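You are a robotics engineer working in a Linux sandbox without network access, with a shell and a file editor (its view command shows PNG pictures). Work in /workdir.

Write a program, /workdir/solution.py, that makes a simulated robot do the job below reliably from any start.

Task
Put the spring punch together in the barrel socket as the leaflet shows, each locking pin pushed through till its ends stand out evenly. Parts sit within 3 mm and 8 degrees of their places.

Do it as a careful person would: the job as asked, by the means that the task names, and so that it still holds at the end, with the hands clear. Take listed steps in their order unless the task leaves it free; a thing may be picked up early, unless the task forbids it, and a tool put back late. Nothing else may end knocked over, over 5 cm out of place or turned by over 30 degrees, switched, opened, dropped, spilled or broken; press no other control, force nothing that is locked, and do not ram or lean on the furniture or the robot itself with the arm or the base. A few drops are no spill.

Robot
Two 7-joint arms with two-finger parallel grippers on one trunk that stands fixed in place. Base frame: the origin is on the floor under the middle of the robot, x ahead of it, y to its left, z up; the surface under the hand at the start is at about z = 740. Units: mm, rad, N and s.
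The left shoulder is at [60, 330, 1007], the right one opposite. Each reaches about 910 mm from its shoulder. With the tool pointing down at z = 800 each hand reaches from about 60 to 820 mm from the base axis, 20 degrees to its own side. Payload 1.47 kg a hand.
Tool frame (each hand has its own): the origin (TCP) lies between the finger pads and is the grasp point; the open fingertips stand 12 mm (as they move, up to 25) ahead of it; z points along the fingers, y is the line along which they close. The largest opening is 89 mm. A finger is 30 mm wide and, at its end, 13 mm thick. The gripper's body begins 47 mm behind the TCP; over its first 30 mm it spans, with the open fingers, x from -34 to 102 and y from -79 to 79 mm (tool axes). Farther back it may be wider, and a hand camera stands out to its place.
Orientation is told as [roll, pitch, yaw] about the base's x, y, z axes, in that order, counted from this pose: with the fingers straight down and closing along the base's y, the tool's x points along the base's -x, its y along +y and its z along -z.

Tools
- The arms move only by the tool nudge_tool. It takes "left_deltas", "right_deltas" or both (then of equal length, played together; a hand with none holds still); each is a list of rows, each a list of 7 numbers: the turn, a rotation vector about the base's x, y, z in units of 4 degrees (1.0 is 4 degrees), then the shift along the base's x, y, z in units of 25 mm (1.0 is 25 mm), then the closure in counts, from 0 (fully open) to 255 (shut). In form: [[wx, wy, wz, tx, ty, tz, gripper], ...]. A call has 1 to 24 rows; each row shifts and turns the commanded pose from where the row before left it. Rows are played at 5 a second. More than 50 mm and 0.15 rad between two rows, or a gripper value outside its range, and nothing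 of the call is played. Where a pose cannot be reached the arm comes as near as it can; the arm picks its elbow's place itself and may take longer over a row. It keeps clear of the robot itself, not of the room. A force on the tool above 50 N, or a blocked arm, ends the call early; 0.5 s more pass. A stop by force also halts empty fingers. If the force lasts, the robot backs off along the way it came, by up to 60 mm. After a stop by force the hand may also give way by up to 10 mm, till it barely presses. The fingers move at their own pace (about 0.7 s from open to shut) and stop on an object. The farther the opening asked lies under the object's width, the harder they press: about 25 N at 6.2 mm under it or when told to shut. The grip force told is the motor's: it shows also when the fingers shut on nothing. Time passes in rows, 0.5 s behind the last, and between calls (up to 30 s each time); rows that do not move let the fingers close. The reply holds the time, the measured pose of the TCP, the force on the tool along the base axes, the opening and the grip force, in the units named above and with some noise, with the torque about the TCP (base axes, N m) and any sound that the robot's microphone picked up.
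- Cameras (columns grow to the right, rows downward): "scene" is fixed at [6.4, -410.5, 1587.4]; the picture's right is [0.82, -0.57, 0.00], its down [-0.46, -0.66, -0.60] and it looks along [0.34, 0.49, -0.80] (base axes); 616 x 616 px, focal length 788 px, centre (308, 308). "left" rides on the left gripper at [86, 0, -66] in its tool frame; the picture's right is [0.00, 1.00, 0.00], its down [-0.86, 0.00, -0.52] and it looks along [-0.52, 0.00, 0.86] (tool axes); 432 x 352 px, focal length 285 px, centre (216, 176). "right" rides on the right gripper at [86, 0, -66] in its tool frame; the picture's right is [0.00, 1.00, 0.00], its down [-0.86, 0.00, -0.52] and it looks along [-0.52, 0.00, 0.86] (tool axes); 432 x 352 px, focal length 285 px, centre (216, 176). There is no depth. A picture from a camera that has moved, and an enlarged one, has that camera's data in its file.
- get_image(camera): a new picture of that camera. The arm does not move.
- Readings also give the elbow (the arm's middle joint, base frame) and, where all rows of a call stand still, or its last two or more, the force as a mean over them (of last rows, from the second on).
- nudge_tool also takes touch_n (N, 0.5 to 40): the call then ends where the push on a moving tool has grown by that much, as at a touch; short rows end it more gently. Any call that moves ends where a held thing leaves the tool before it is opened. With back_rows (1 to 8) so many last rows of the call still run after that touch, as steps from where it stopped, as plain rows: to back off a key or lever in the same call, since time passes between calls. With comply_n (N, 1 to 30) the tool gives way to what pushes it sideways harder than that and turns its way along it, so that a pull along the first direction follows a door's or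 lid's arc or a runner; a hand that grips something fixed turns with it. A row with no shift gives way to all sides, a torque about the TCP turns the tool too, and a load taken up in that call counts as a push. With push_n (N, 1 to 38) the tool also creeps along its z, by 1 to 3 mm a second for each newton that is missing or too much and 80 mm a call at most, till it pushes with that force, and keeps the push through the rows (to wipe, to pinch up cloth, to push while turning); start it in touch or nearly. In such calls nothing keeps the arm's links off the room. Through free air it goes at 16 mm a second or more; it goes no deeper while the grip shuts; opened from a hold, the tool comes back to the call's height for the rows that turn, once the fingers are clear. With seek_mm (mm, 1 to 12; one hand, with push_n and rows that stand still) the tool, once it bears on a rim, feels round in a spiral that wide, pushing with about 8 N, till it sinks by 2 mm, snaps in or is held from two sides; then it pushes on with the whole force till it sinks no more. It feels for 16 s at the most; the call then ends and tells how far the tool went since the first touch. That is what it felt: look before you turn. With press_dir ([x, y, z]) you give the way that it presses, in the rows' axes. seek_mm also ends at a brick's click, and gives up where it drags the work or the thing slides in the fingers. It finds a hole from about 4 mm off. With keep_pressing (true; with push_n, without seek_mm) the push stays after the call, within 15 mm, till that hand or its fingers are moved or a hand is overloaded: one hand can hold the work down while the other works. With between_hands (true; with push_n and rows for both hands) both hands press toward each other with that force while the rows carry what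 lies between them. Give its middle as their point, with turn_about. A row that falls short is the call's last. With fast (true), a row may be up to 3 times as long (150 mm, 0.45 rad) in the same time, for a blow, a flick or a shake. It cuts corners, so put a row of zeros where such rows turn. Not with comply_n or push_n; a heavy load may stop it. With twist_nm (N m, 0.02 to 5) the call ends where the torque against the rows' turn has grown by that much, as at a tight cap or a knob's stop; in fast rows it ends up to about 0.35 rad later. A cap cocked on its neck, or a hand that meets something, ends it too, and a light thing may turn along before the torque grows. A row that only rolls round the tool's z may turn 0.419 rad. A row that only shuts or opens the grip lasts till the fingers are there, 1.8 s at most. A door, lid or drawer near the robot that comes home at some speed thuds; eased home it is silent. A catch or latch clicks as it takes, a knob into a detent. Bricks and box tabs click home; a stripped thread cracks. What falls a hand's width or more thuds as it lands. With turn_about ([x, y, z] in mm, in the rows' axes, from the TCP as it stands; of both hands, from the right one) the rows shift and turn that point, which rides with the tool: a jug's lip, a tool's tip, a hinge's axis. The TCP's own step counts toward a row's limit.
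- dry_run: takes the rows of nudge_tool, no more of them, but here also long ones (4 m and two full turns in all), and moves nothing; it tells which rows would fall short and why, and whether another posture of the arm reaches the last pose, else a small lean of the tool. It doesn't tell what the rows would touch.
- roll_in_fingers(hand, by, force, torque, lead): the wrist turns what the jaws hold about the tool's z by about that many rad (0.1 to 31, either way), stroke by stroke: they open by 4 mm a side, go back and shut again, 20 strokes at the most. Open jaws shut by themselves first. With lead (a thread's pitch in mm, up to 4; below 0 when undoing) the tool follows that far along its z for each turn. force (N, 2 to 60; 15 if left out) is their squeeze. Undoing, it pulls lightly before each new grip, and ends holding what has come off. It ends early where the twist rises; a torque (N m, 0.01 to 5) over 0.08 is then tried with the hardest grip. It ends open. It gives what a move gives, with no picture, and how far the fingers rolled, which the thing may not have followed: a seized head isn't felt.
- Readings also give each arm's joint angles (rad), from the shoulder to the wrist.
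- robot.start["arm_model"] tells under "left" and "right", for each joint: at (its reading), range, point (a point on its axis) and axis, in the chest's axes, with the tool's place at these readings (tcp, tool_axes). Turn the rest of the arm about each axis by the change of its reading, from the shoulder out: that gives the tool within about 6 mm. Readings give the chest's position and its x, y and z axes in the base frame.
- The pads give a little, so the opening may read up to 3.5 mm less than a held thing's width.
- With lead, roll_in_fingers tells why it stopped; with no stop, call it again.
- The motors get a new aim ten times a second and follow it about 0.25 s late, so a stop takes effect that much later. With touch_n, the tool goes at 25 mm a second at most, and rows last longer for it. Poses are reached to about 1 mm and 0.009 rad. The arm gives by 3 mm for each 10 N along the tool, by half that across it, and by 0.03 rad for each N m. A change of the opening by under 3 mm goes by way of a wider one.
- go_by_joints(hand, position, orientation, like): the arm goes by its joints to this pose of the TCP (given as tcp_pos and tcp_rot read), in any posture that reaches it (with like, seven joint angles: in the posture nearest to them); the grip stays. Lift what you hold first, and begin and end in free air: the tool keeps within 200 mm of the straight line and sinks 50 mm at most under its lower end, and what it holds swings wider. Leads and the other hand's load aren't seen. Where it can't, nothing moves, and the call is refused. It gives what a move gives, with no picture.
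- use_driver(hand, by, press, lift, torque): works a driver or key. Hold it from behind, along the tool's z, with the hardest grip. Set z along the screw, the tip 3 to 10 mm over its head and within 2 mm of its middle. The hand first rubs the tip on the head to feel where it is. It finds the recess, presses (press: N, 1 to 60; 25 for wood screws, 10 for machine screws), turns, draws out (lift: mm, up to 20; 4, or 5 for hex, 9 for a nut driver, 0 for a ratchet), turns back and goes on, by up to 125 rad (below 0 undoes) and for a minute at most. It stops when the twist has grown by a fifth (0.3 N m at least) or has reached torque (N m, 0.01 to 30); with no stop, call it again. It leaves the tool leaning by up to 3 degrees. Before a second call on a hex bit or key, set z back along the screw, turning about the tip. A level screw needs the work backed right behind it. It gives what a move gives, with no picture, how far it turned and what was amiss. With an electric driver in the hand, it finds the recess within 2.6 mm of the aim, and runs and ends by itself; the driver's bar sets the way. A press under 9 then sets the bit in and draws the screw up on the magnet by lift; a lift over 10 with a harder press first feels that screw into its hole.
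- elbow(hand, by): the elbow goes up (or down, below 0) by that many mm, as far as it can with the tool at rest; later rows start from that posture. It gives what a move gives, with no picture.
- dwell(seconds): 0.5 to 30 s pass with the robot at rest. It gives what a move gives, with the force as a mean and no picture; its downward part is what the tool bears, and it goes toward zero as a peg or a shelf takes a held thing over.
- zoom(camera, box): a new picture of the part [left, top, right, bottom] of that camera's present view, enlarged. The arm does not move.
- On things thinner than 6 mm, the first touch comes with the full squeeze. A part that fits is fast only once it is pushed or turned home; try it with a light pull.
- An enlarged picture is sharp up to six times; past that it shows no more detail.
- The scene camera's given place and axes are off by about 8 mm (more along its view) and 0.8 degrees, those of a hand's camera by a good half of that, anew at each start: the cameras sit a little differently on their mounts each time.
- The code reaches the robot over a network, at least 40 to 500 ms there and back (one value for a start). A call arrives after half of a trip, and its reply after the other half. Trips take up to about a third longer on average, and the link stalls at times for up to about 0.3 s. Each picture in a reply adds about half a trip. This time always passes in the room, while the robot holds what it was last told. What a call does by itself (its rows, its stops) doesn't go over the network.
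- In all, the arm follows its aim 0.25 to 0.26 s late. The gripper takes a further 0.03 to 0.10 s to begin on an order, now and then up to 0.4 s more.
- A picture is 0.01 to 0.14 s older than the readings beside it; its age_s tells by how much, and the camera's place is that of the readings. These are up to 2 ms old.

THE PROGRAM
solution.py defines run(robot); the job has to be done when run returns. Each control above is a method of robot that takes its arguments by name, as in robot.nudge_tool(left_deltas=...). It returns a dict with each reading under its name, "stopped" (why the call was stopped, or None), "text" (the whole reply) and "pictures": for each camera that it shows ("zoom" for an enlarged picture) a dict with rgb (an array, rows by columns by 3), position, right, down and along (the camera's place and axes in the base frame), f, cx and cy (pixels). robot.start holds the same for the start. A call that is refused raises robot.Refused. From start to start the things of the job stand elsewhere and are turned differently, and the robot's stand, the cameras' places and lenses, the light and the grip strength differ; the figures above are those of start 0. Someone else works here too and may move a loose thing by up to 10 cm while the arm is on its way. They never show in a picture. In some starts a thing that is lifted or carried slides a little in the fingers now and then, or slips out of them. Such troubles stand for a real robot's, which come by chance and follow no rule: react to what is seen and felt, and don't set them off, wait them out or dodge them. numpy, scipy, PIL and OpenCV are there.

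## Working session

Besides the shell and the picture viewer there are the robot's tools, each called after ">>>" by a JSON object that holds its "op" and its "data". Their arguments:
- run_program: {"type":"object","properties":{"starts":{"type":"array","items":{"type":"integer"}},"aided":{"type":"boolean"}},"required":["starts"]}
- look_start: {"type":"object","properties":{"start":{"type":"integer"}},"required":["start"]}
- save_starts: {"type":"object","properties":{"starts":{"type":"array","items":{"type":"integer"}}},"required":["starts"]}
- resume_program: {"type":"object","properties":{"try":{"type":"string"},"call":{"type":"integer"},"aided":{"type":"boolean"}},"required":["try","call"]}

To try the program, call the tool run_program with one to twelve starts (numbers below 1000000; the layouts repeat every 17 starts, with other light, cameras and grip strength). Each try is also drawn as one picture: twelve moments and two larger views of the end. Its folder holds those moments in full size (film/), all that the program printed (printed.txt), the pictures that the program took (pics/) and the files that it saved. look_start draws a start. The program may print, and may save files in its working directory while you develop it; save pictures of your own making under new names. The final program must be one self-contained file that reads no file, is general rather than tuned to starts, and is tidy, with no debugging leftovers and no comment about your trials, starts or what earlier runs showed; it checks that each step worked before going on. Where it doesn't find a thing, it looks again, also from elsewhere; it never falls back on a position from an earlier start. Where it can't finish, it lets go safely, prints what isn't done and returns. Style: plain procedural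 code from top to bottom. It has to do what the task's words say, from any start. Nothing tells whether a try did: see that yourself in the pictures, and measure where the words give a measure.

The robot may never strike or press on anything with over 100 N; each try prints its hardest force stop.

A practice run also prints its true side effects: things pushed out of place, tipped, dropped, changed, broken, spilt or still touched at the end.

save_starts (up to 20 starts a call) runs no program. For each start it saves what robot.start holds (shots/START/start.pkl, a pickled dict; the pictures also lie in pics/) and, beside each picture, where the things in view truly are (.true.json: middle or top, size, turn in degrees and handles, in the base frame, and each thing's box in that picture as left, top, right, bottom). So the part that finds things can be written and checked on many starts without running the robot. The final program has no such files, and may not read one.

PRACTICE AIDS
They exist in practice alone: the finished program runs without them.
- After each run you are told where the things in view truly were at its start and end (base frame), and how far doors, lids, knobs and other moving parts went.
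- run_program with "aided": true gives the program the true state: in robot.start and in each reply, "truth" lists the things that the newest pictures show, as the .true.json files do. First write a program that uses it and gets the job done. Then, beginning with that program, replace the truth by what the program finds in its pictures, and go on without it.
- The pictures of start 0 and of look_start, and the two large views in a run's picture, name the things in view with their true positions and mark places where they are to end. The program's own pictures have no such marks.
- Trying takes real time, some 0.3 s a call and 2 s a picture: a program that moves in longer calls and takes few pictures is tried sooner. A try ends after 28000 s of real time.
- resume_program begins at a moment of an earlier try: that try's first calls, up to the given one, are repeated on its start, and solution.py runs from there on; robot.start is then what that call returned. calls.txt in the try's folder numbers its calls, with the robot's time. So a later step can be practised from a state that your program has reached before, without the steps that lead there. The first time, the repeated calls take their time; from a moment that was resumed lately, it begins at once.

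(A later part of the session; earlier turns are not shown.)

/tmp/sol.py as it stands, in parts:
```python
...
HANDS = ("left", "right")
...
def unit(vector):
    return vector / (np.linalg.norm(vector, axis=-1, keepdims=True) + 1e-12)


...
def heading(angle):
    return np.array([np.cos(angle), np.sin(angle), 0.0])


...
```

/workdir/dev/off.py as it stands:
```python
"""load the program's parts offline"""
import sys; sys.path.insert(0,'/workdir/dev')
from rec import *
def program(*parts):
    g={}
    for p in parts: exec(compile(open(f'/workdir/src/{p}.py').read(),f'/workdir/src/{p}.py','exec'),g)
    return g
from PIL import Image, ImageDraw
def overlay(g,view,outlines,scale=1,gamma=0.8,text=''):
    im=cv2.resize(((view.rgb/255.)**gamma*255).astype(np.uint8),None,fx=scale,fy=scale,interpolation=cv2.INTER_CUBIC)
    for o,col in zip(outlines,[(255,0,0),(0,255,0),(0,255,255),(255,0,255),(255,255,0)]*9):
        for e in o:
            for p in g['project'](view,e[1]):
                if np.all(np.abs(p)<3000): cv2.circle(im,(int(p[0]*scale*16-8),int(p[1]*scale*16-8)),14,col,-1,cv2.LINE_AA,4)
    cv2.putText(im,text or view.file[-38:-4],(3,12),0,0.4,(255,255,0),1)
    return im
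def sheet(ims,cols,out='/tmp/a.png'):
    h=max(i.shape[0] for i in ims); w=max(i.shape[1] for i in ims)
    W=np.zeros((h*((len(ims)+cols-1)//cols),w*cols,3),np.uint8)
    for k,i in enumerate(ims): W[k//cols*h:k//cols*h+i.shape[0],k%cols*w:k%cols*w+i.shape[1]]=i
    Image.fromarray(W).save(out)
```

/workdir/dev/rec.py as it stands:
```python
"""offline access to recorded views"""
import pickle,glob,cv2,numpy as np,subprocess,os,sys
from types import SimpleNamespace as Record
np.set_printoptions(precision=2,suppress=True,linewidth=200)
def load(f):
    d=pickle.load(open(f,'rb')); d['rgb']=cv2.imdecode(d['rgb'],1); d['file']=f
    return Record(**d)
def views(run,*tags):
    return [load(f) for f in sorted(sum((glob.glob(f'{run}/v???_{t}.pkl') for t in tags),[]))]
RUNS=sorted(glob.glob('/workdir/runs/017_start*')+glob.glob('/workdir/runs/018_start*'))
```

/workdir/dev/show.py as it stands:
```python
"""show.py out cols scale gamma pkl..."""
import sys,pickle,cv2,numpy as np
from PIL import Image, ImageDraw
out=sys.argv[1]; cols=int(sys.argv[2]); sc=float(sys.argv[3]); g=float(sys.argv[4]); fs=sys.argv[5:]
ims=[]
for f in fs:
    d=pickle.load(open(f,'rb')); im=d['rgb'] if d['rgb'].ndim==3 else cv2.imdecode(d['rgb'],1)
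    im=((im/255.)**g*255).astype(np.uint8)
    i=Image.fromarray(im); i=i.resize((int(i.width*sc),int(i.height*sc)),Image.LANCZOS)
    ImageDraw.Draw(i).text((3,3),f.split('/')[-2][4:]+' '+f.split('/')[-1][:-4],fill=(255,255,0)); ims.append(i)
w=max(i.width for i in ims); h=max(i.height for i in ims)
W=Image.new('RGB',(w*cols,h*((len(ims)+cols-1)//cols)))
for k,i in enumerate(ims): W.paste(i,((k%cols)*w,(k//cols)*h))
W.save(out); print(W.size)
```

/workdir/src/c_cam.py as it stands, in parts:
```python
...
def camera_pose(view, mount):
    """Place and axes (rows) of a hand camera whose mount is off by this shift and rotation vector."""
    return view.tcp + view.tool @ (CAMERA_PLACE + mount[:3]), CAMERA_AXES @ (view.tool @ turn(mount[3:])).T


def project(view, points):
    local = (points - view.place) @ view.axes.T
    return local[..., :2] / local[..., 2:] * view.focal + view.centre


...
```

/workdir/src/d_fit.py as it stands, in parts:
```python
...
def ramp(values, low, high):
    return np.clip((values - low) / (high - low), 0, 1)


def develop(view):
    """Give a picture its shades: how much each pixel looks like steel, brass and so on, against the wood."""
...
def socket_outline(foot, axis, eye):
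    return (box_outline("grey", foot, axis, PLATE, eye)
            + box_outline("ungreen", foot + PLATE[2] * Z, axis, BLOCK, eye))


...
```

View /tmp/a.png

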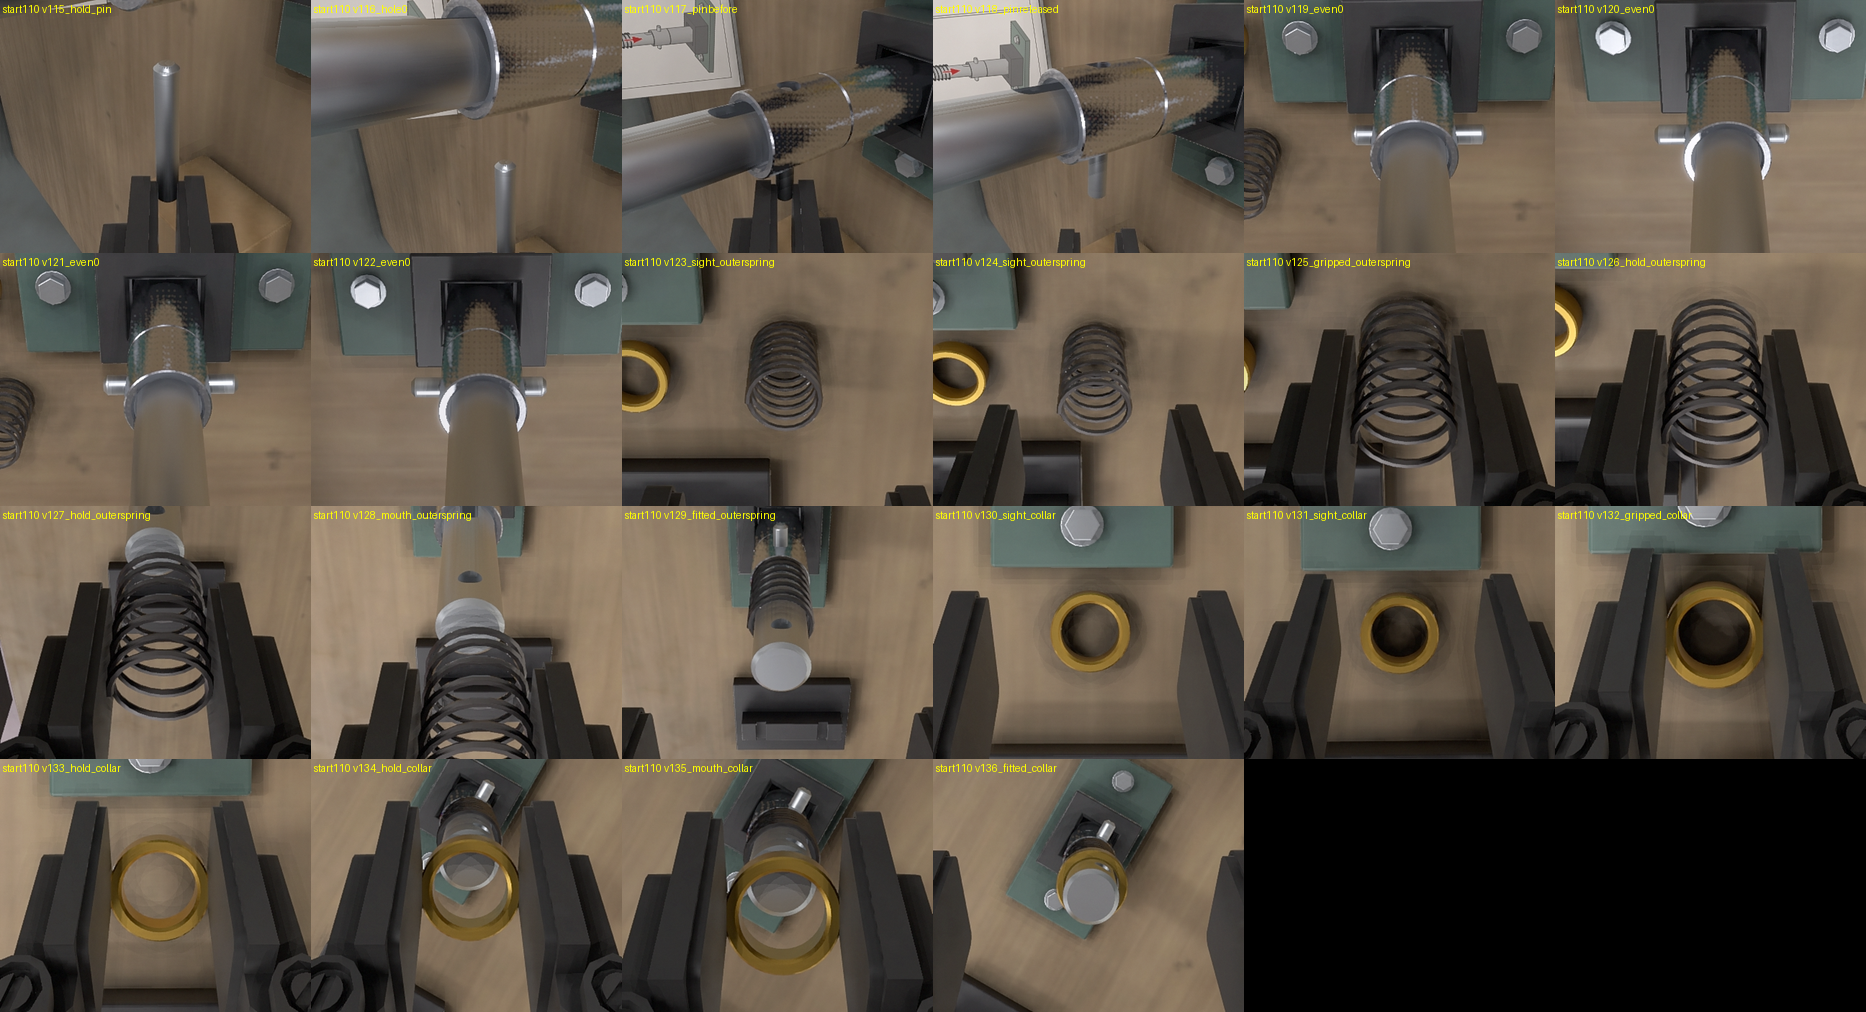

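```bash
cd /workdir; cat > dev/cals.py <<'EOF'
"""cache of calibrations for the recorded runs"""
from off import *
g=program('a_head','b_motion','c_cam','d_fit'); globals().update({k:v for k,v in g.items() if k[0]!='_'})
out={}
for run in RUNS:
  for hand in HANDS:
    V=[v for v in views(run,'cal') if v.hand==hand]
    for v in V: v.place,v.axes=camera_pose(v,np.zeros(6)); develop(v)
    s=np.round(V[0].socket)
    def model(x,view):
        view.place,view.axes=camera_pose(view,x[:6])
        return socket_outline(x[6:9],heading(x[9]),view.place)
    x=fit(model,V,np.array([0,0,0,0,0,0,*s,np.pi/2]),[4,4,4,.01,.01,.01,3,3,0,.03],(12,8,5,3,1.5))
    out[run,hand]=x
pickle.dump(out,open('/workdir/dev/cals.pkl','wb'))
EOF
./py dev/cals.py
cat >> dev/off.py <<'EOF'
CALS=pickle.load(open('/workdir/dev/cals.pkl','rb')) if os.path.exists('/workdir/dev/cals.pkl') else {}
def ready(g,V,cal=True):
    for v in V:
        run=os.path.dirname(v.file)
        v.place,v.axes=g['camera_pose'](v,CALS[run,v.hand][:6] if cal else np.zeros(6)); g['develop'](v)
    return V
def first_survey(run):
    return [v for v in views(run,'survey')][:8]
EOF
cat > /tmp/t5.py <<'EOF'
from off import *
g=program('a_head','b_motion','c_cam','d_fit'); globals().update({k:v for k,v in g.items() if k[0]!='_'})
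def plan(views, shade, level, corner=(150,-520), size=(660,1040)):
    total, weight = np.zeros(size, np.float32), np.full(size, 1e-6, np.float32)
    for view in views:
        lens = np.array([[view.focal, 0, view.centre[0] - 0.5], [0, view.focal, view.centre[1] - 0.5], [0, 0, 1]])
        H = lens @ view.axes @ np.column_stack([Y, X, [*corner, 740 + level] - view.place])
        v,u=np.indices(view.hidden.shape)
        rays=np.dstack([(u-view.centre[0])/view.focal,(v-view.centre[1])/view.focal,np.ones(u.shape)])@view.axes
        w=((1-view.hidden)*unit(rays)[...,2]**6).astype(np.float32)
        a=cv2.warpPerspective(np.dstack([view.shades[shade]*w,w]),H,size[::-1],flags=cv2.INTER_LINEAR|cv2.WARP_INVERSE_MAP)
        total+=a[...,0]; weight+=a[...,1]
    return total/weight, weight
ims=[]
for run in [RUNS[i] for i in map(int,sys.argv[1:])]:
    V=ready(g,first_survey(run))
    for sh,l in (('steel',3),('pine',20),('black',8),('grey',85),('dim',38),('paper',0)):
        p,w=plan(V,sh,l)
        im=np.clip(p*255,0,255).astype(np.uint8)[::-1,::-1]
        im=cv2.resize(im,None,fx=.6,fy=.6,interpolation=cv2.INTER_AREA); im=np.dstack([im]*3); cv2.putText(im,f'{run[-8:]} {sh} {l}',(3,12),0,0.4,(255,255,0),1); ims.append(im)
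sheet(ims,3)
print(RUNS)
EOF
./py /tmp/t5.py 1 9
```

```text
['/workdir/runs/017_start0', '/workdir/runs/017_start1', '/workdir/runs/017_start2', '/workdir/runs/017_start3', '/workdir/runs/017_start5', '/workdir/runs/017_start6', '/workdir/runs/018_start106', '/workdir/runs/018_start108', '/workdir/runs/018_start109', '/workdir/runs/018_start110', '/workdir/runs/018_start111', '/workdir/runs/018_start112', '/workdir/runs/018_start113', '/workdir/runs/018_start114', '/workdir/runs/018_start115', '/workdir/runs/018_start116', '/workdir/runs/018_start117', '/workdir/runs/018_start118']
```

View /tmp/a.png

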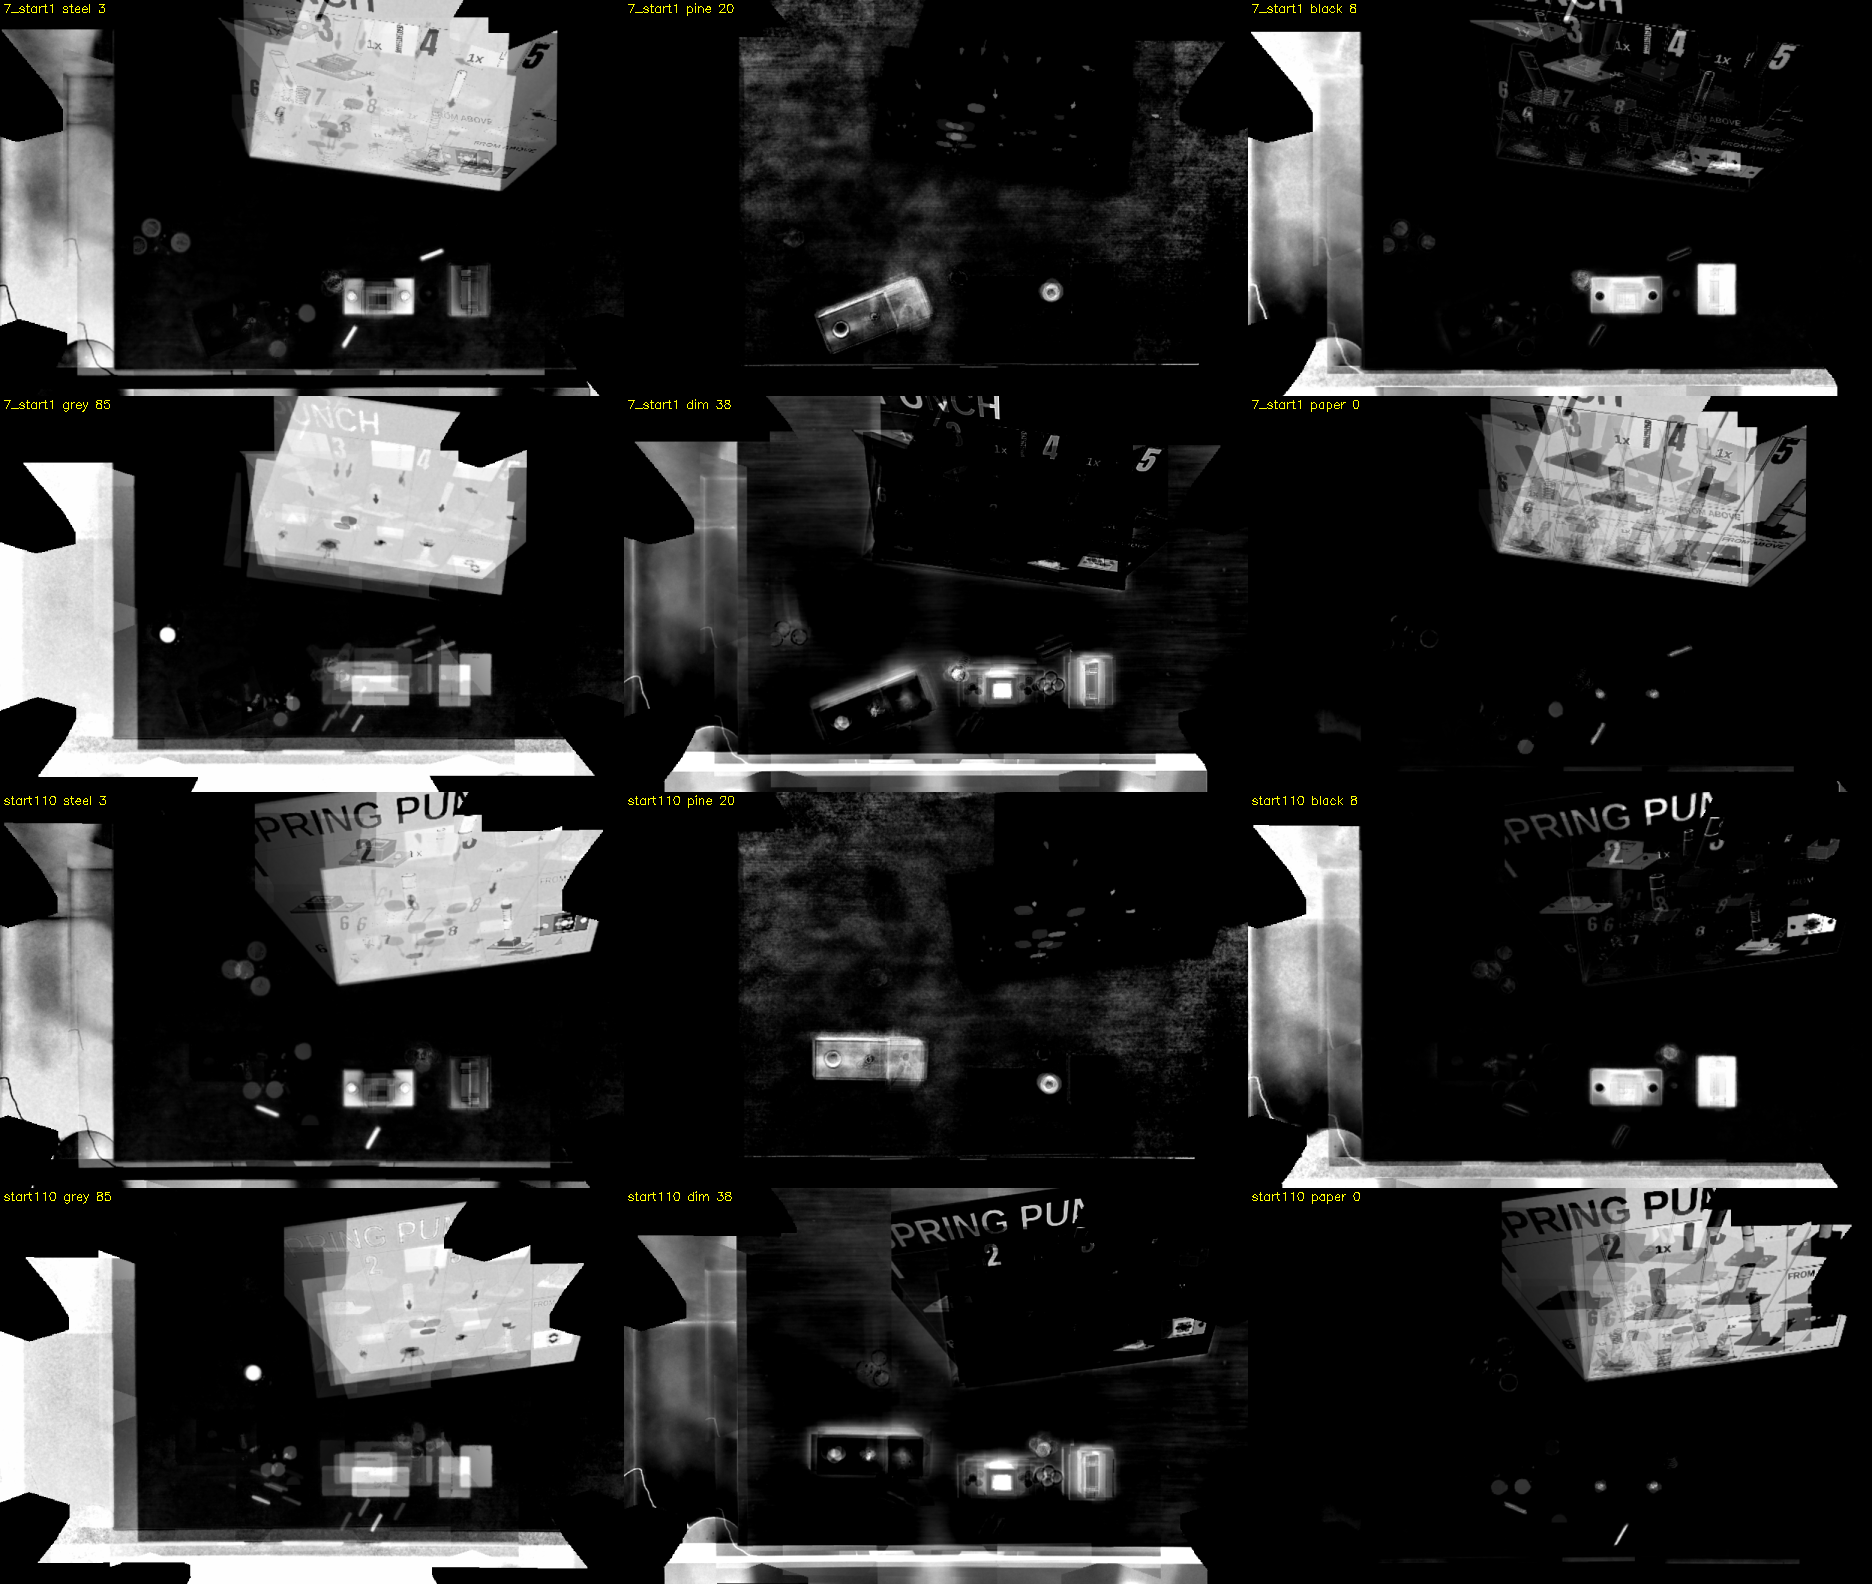

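```bash
cd /workdir; ls runs/017_start2 | grep pkl | grep -v -e tile -e cal | tr '\n' ' '; cat runs/017_start2/printed.txt | tail -22 | cut -c1-220; ./py dev/show.py /tmp/a.png 6 0.72 0.8 $(ls runs/017_start2/v*sight_barrel.pkl | head -2) $(ls runs/017_start2/v*_hold_barrel.pkl | head -2) $(ls runs/017_start2/v*collar.pkl | head -5) runs/017_start2/v0{09,13,21,25,29}_survey.pkl $(ls runs/018_start108/v*survey.pkl | tail -6 | head -2) $(ls runs/018_start112/v*survey.pkl | tail -6 | head -2)
```

```text
v001_survey.pkl v005_survey.pkl v009_survey.pkl v013_survey.pkl v017_survey.pkl v021_survey.pkl v025_survey.pkl v029_survey.pkl v047_sightwide_barrel.pkl v048_sight_barrel.pkl v049_sightwide_barrel.pkl v050_sight_barrel.pkl v051_holdwide_barrel.pkl v052_gripped_barrel.pkl v053_after.pkl v054_survey.pkl v055_survey.pkl v056_survey.pkl v057_survey.pkl v058_survey.pkl v059_survey.pkl v060_survey.pkl v061_survey.pkl v062_sightwide_barrel.pkl v063_sight_barrel.pkl v064_sightwide_barrel.pkl v065_sight_barrel.pkl v066_holdwide_barrel.pkl v067_gripped_barrel.pkl v068_holdwide_barrel.pkl v069_hold_barrel.pkl v070_sightwide_barrel.pkl v071_sight_barrel.pkl v072_sightwide_barrel.pkl v073_sight_barrel.pkl v074_holdwide_barrel.pkl v075_gripped_barrel.pkl v076_holdwide_barrel.pkl v077_hold_barrel.pkl v078_sightwide_barrel.pkl v079_sight_barrel.pkl v080_azimuth_barrel.pkl v081_azimuth_barrel.pkl v082_sightwide_barrel.pkl v083_sight_barrel.pkl v084_holdwide_barrel.pkl v085_gripped_barrel.pkl v086_holdwide_barrel.pkl v087_hold_barrel.pkl v088_mouth_barrel.pkl v089_fitted_barrel.pkl v090_sightwide_returnspring.pkl v091_sight_returnspring.pkl v092_sightwide_returnspring.pkl v093_sight_returnspring.pkl v094_holdwide_returnspring.pkl v095_gripped_returnspring.pkl v096_holdwide_returnspring.pkl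 v097_hold_returnspring.pkl v098_mouth_returnspring.pkl v099_fitted_returnspring.pkl v100_bore.pkl v101_sightwide_plunger.pkl v102_sight_plunger.pkl v103_azimuth_plunger.pkl v104_azimuth_plunger.pkl v105_sightwide_plunger.pkl v106_sight_plunger.pkl v107_holdwide_plunger.pkl v108_gripped_plunger.pkl v109_holdwide_plunger.pkl v110_hold_plunger.pkl v111_mouth_plunger.pkl v112_fitted_plunger.pkl v113_azimuth_plunger.pkl v114_azimuth_plunger.pkl v115_sightwide_pin.pkl v116_sight_pin.pkl v117_sightwide_pin.pkl v118_sight_pin.pkl v119_holdwide_pin.pkl v120_gripped_pin.pkl v121_holdwide_pin.pkl v122_hold_pin.pkl v123_hole0.pkl v124_even0.pkl v125_even0.pkl v126_even0.pkl v127_even0.pkl v128_even0.pkl v129_even0.pkl v130_sightwide_outerspring.pkl v131_sight_outerspring.pkl v132_sightwide_outerspring.pkl v133_sight_outerspring.pkl v134_holdwide_outerspring.pkl v135_gripped_outerspring.pkl v136_holdwide_outerspring.pkl v137_hold_outerspring.pkl v138_mouth_outerspring.pkl v139_fitted_outerspring.pkl v140_sightwide_collar.pkl v141_sight_collar.pkl v142_sightwide_collar.pkl v143_sight_collar.pkl v144_holdwide_collar.pkl v145_gripped_collar.pkl v146_holdwide_collar.pkl v147_hold_collar.pkl v148_mouth_collar.pkl v149_fitted_collar.pkl v150_sightwide_pin.pkl v151_sight_pin.pkl v152_sightwide_pin.pkl v153_sight_pin.pkl v154_holdwide_pin.pkl v155_gripped_pin.pkl v156_holdwide_pin.pkl v157_hold_pin.pkl v158_hole1.pkl v159_even1.pkl v160_even1.pkl   hold pin False believed [27.5  0.  22.7] [57.3  0.   0.3] true [27.4  0.1 22.7] tilt 4 yaw 180 w 5.9 call 344
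  hold pin True believed [27.5  0.  22.7] [57.3  0.   0.3] true [27.   0.1 22.4] tilt 59 yaw 180 w 5.9 call 351
pin at False [ 317.6 -111.7  822.2] [-0.2, 0.8, -0.1]
  pin (array([-0.3, -3.4,  0. ]), 90) call 370
  pin (array([-0.3, -1.4,  0. ]), 90) call 388
  pin (array([-0.3, -0.4,  0. ]), 90) call 404
== outer spring t 586.8 call 404
  hold outer spring False believed [ 0.3  0.  22.4] [ -0.    0.  -57.3] true [ 0.3  0.4 22.4] tilt 0 yaw 86 w 24.1 call 421
  hold outer spring True believed [ 0.3  0.  22.4] [ -0.    0.  -57.3] true [-0.4 -0.3 22.7] tilt 0 yaw 86 w 24.1 call 428
seated at [ 316.7 -109.3  853.9] [-1.1, -0.4, 0.5]
  fitted outer spring (array([-0.3, -0.4,  0. ]), 0) call 447
== collar t 639.9 call 447
  hold collar False believed [ 0.1  0.  23.9] [ -0.    0.  -57.3] true [ 0.8  0.7 24.3] tilt 15 yaw 189 w 26.0 call 468
  hold collar True believed [ 0.1  0.  23.9] [ -0.    0.  -57.3] true [ 1.   0.4 24.6] tilt 6 yaw 189 w 26.0 call 473
seated at [ 317.1 -109.   879. ] [1.0, -0.9, 0.4]
  fitted collar (array([-0.3,  0.6,  0. ]), 0) call 487
== 1 t 689.0 call 487
  hold pin False believed [28.8  0.  22.3] [57.3  0.  -0.2] true [28.8  0.5 22.3] tilt 10 yaw 0 w 6.1 call 503
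  hold pin True believed [28.8  0.  22.3] [57.3  0.  -0.2] true [28.6 -0.2 21.9] tilt 10 yaw 0 w 6.1 call 510
pin at False [ 316.9 -110.2  886.3] [0.1, -0.8, 1.1]
  pin (array([-0.3,  0.6, -1. ]), 90) call 531
end t 753.2
(1866, 759)
```

View /tmp/a.png

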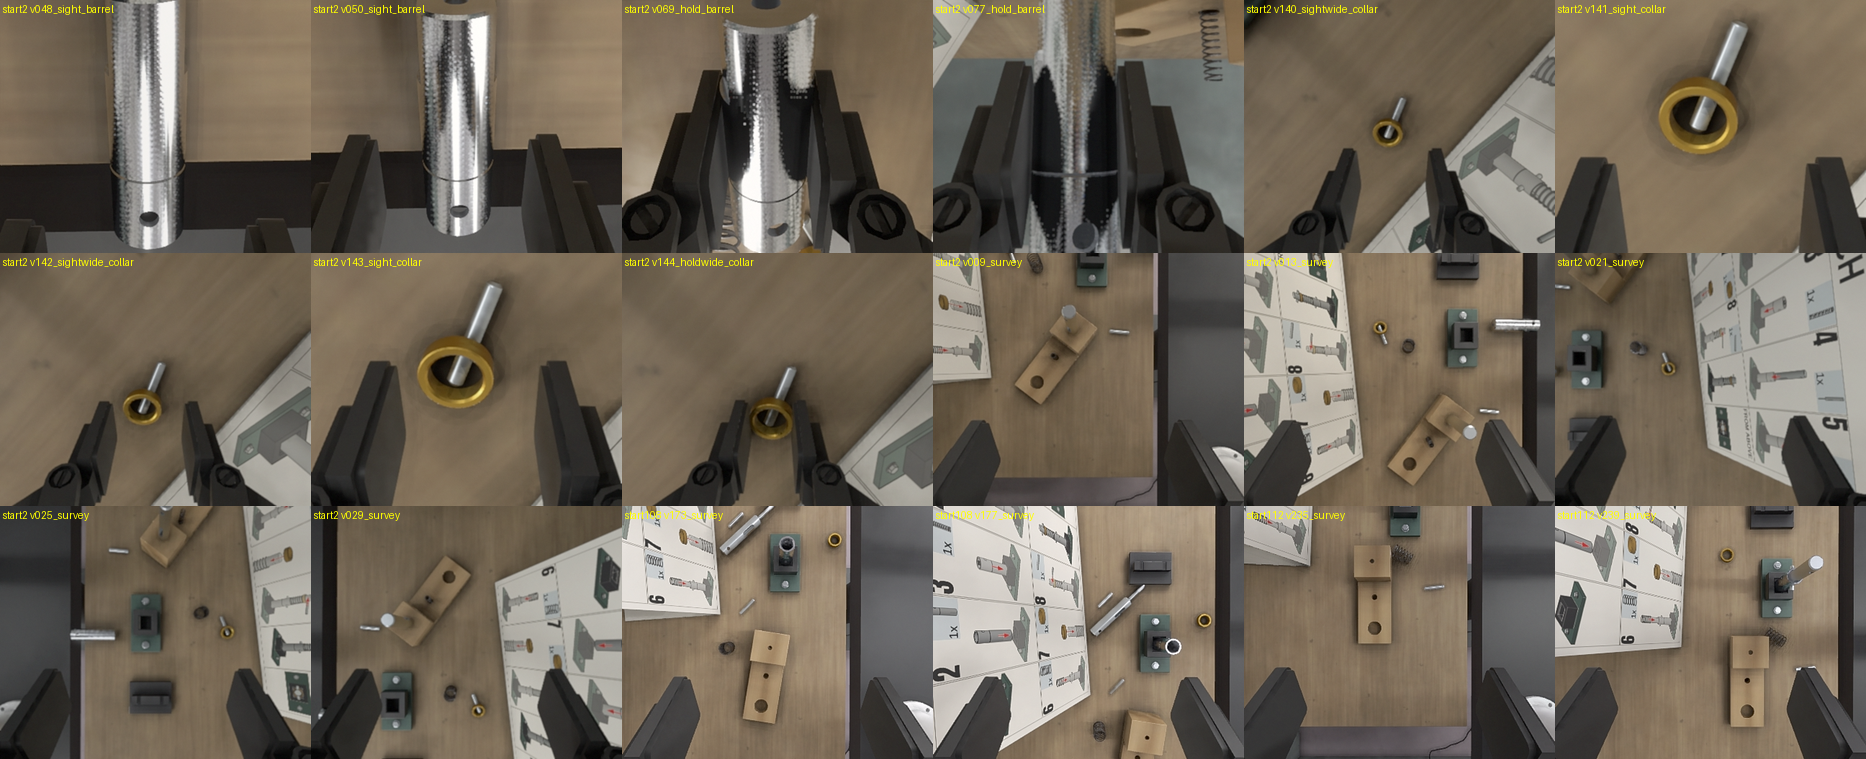

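```bash
cd /workdir; cat > /tmp/t6.py <<'EOF'
from off import *
g=program('a_head','b_motion','c_cam','d_fit'); globals().update({k:v for k,v in g.items() if k[0]!='_'})
def tones(v):
    red, green, blue = np.moveaxis(np.log(v.rgb.astype(np.float32) + 10), 2, 0)
    t = np.dstack([(red + green + blue) / 3, blue - red, green - (red + blue) / 2])
    k=np.unravel_index(0,t.shape[:2]); off=np.array([t[0,0,0]-v.shades['light'][0,0],t[0,0,1]-v.shades['blue'][0,0],0])
    w=np.abs(v.shades['blue'])<0.03; off[2]=np.median(t[...,2][w]); return cv2.blur((t-off).astype(np.float32),(3,3))
for run in RUNS:
    V=ready(g,first_survey(run)); s=V[0].socket
    tr={}
    for v in V:
        for t in v.truth: tr[t['name'],tuple(t['centre'])]=t
    s=views(run,'cal')[0].socket
    P={'plate':s+[22,45,8],'block':s+[18,0,30],'rest':s+[10,-128,8]}
    for (n,c),t in tr.items():
        if n=='locking pin': P['pin']=np.array(c)+2*Z
        if n=='outer spring': P['osp']=np.array(c)
        if n=='return spring': P['rsp']=np.array(c)+15*Z
    o=''
    for n,p in P.items():
        a=[]
        for v in V:
            px=project(v,p)
            if 5<px[0]<427 and 5<px[1]<347 and not v.hidden[int(px[1]),int(px[0])]: a.append(tones(v)[int(px[1]),int(px[0])])
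        o+=' %s %s'%(n,np.median(a,0))
    print(run[-8:],o)
EOF
./py /tmp/t6.py
```

```text
7_start0  plate [-0.41  0.47  0.07] block [-0.43  0.38 -0.04] rest [-0.65  0.4  -0.05] rsp [-0.64  0.21 -0.04] pin [ 0.14  0.39 -0.03] osp [-0.61  0.09 -0.02]
7_start1  plate [-0.26  0.49  0.06] block [-0.35  0.41 -0.04] rest [-0.46  0.42 -0.05] rsp [-0.29  0.27 -0.05] pin [ 0.37  0.38 -0.04] osp [-0.74  0.13 -0.03]
7_start2  plate [-0.34  0.47  0.06] block [-0.31  0.41 -0.05] rest [-0.59  0.41 -0.05] rsp [-0.82  0.1  -0.03] pin [ 0.46  0.4  -0.04] osp [-0.56  0.11 -0.01]
7_start3  plate [-0.24  0.47  0.07] block [-0.28  0.4  -0.05] rest [-0.54  0.41 -0.05] rsp [-0.92  0.19 -0.05] pin [ 0.49  0.39 -0.04] osp [-0.48  0.13 -0.02]
7_start5  plate [-0.24  0.48  0.07] block [-0.33  0.41 -0.04] rest [-0.52  0.41 -0.05] rsp [-0.76  0.13 -0.04] pin [ 0.29  0.38 -0.03] osp [-0.68  0.09 -0.01]
7_start6  plate [-0.19  0.47  0.06] block [-0.33  0.4  -0.05] rest [-0.51  0.4  -0.05] rsp [-0.39  0.19 -0.05] pin [ 0.32  0.35 -0.03] osp [-0.99  0.11 -0.01]
start106  plate [-0.16  0.47  0.06] block [-0.38  0.39 -0.05] rest [-0.53  0.41 -0.04] rsp [ 0.08  0.22 -0.05] pin [ 0.4   0.39 -0.03] osp [-0.6   0.15 -0.03]
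start108  plate [-0.34  0.47  0.07] block [-0.45  0.39 -0.04] rest [-0.68  0.4  -0.05] rsp [-0.65  0.26 -0.06] pin [ 0.26  0.37 -0.04] osp [-0.6   0.15 -0.03]
start109  plate [-0.45  0.48  0.08] block [-0.42  0.41 -0.04] rest [-0.47  0.4  -0.05] rsp [-0.66  0.15 -0.04] pin [ 0.12  0.32 -0.03] osp [-0.34  0.24 -0.04]
start110  plate [-0.25  0.49  0.06] block [-0.32  0.4  -0.04] rest [-0.59  0.41 -0.05] rsp [-0.68  0.24 -0.05] pin [ 0.54  0.39 -0.03] osp [-0.62  0.14 -0.03]
start111  plate [-0.3   0.42  0.04] block [-0.36  0.39 -0.05] rest [-0.55  0.42 -0.05] rsp [-0.68  0.14 -0.03] pin [ 0.47  0.38 -0.04] osp [-0.55  0.19 -0.02]
start112  plate [-0.19  0.49  0.06] block [-0.31  0.4  -0.04] rest [-0.48  0.4  -0.05] rsp [-0.72  0.19 -0.05] pin [ 0.02  0.36 -0.04] osp [-0.43  0.22 -0.04]
start113  plate [-0.3   0.47  0.05] block [-0.48  0.39 -0.04] rest [-0.55  0.4  -0.06] rsp [-0.67  0.16 -0.05] pin [ 0.24  0.36 -0.03] osp [-0.19  0.28 -0.04]
start114  plate [-0.46  0.44  0.05] block [-0.43  0.39 -0.05] rest [-0.63  0.4  -0.05] rsp [-0.78  0.2  -0.07] pin [ 0.26  0.39 -0.03] osp [-0.53  0.26 -0.04]
start115  plate [-0.22  0.49  0.07] block [-0.39  0.4  -0.04] rest [-0.56  0.4  -0.04] rsp [-0.19  0.27 -0.05] pin [ 0.34  0.34 -0.03] osp [-0.8   0.08 -0.02]
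start116  plate [-0.42  0.52  0.09] block [-0.6   0.41 -0.05] rest [-0.94  0.42 -0.05] rsp [-0.66  0.11 -0.04] pin [-0.05  0.34 -0.04] osp [-0.56  0.13 -0.03]
start117  plate [-0.17  0.5   0.06] block [-0.39  0.41 -0.05] rest [-0.46  0.41 -0.05] rsp [-0.59  0.31 -0.05] pin [ 0.52  0.39 -0.03] osp [-0.56  0.1  -0.01]
start118  plate [-0.32  0.49  0.07] block [-0.48  0.39 -0.04] rest [-0.69  0.41 -0.06] rsp [-0.17  0.32 -0.05] pin [ 0.16  0.32 -0.03] osp [-0.72  0.1  -0.02]
```

```bash
cd /workdir; cat > /tmp/t7.py <<'EOF'
from off import *
g=program('a_head','b_motion','c_cam','d_fit'); globals().update({k:v for k,v in g.items() if k[0]!='_'})
ims=[]
for run,tag,k in ((9,'sight_returnspring',1),(3,'sight_returnspring',1),(9,'sight_outerspring',1),(15,'sight_outerspring',0),(9,'sight_barrel',1),(9,'sight_plunger',1),(9,'hold_barrel',1),(9,'fitted_barrel',0)):
    v=ready(g,[views(RUNS[run],tag)[k]])[0]
    L,B=v.shades['light'],v.shades['blue']
    for im in (None,ramp(L,.3,-1.2),ramp(B,-.2,.45)):
        a=((v.rgb/255.)**.8*255).astype(np.uint8) if im is None else np.dstack([(im*255).astype(np.uint8)]*3)
        ims.append(np.ascontiguousarray(a[30:330,66:366]))
sheet(ims,6)
EOF
./py /tmp/t7.py
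```

```text
(no output)
```

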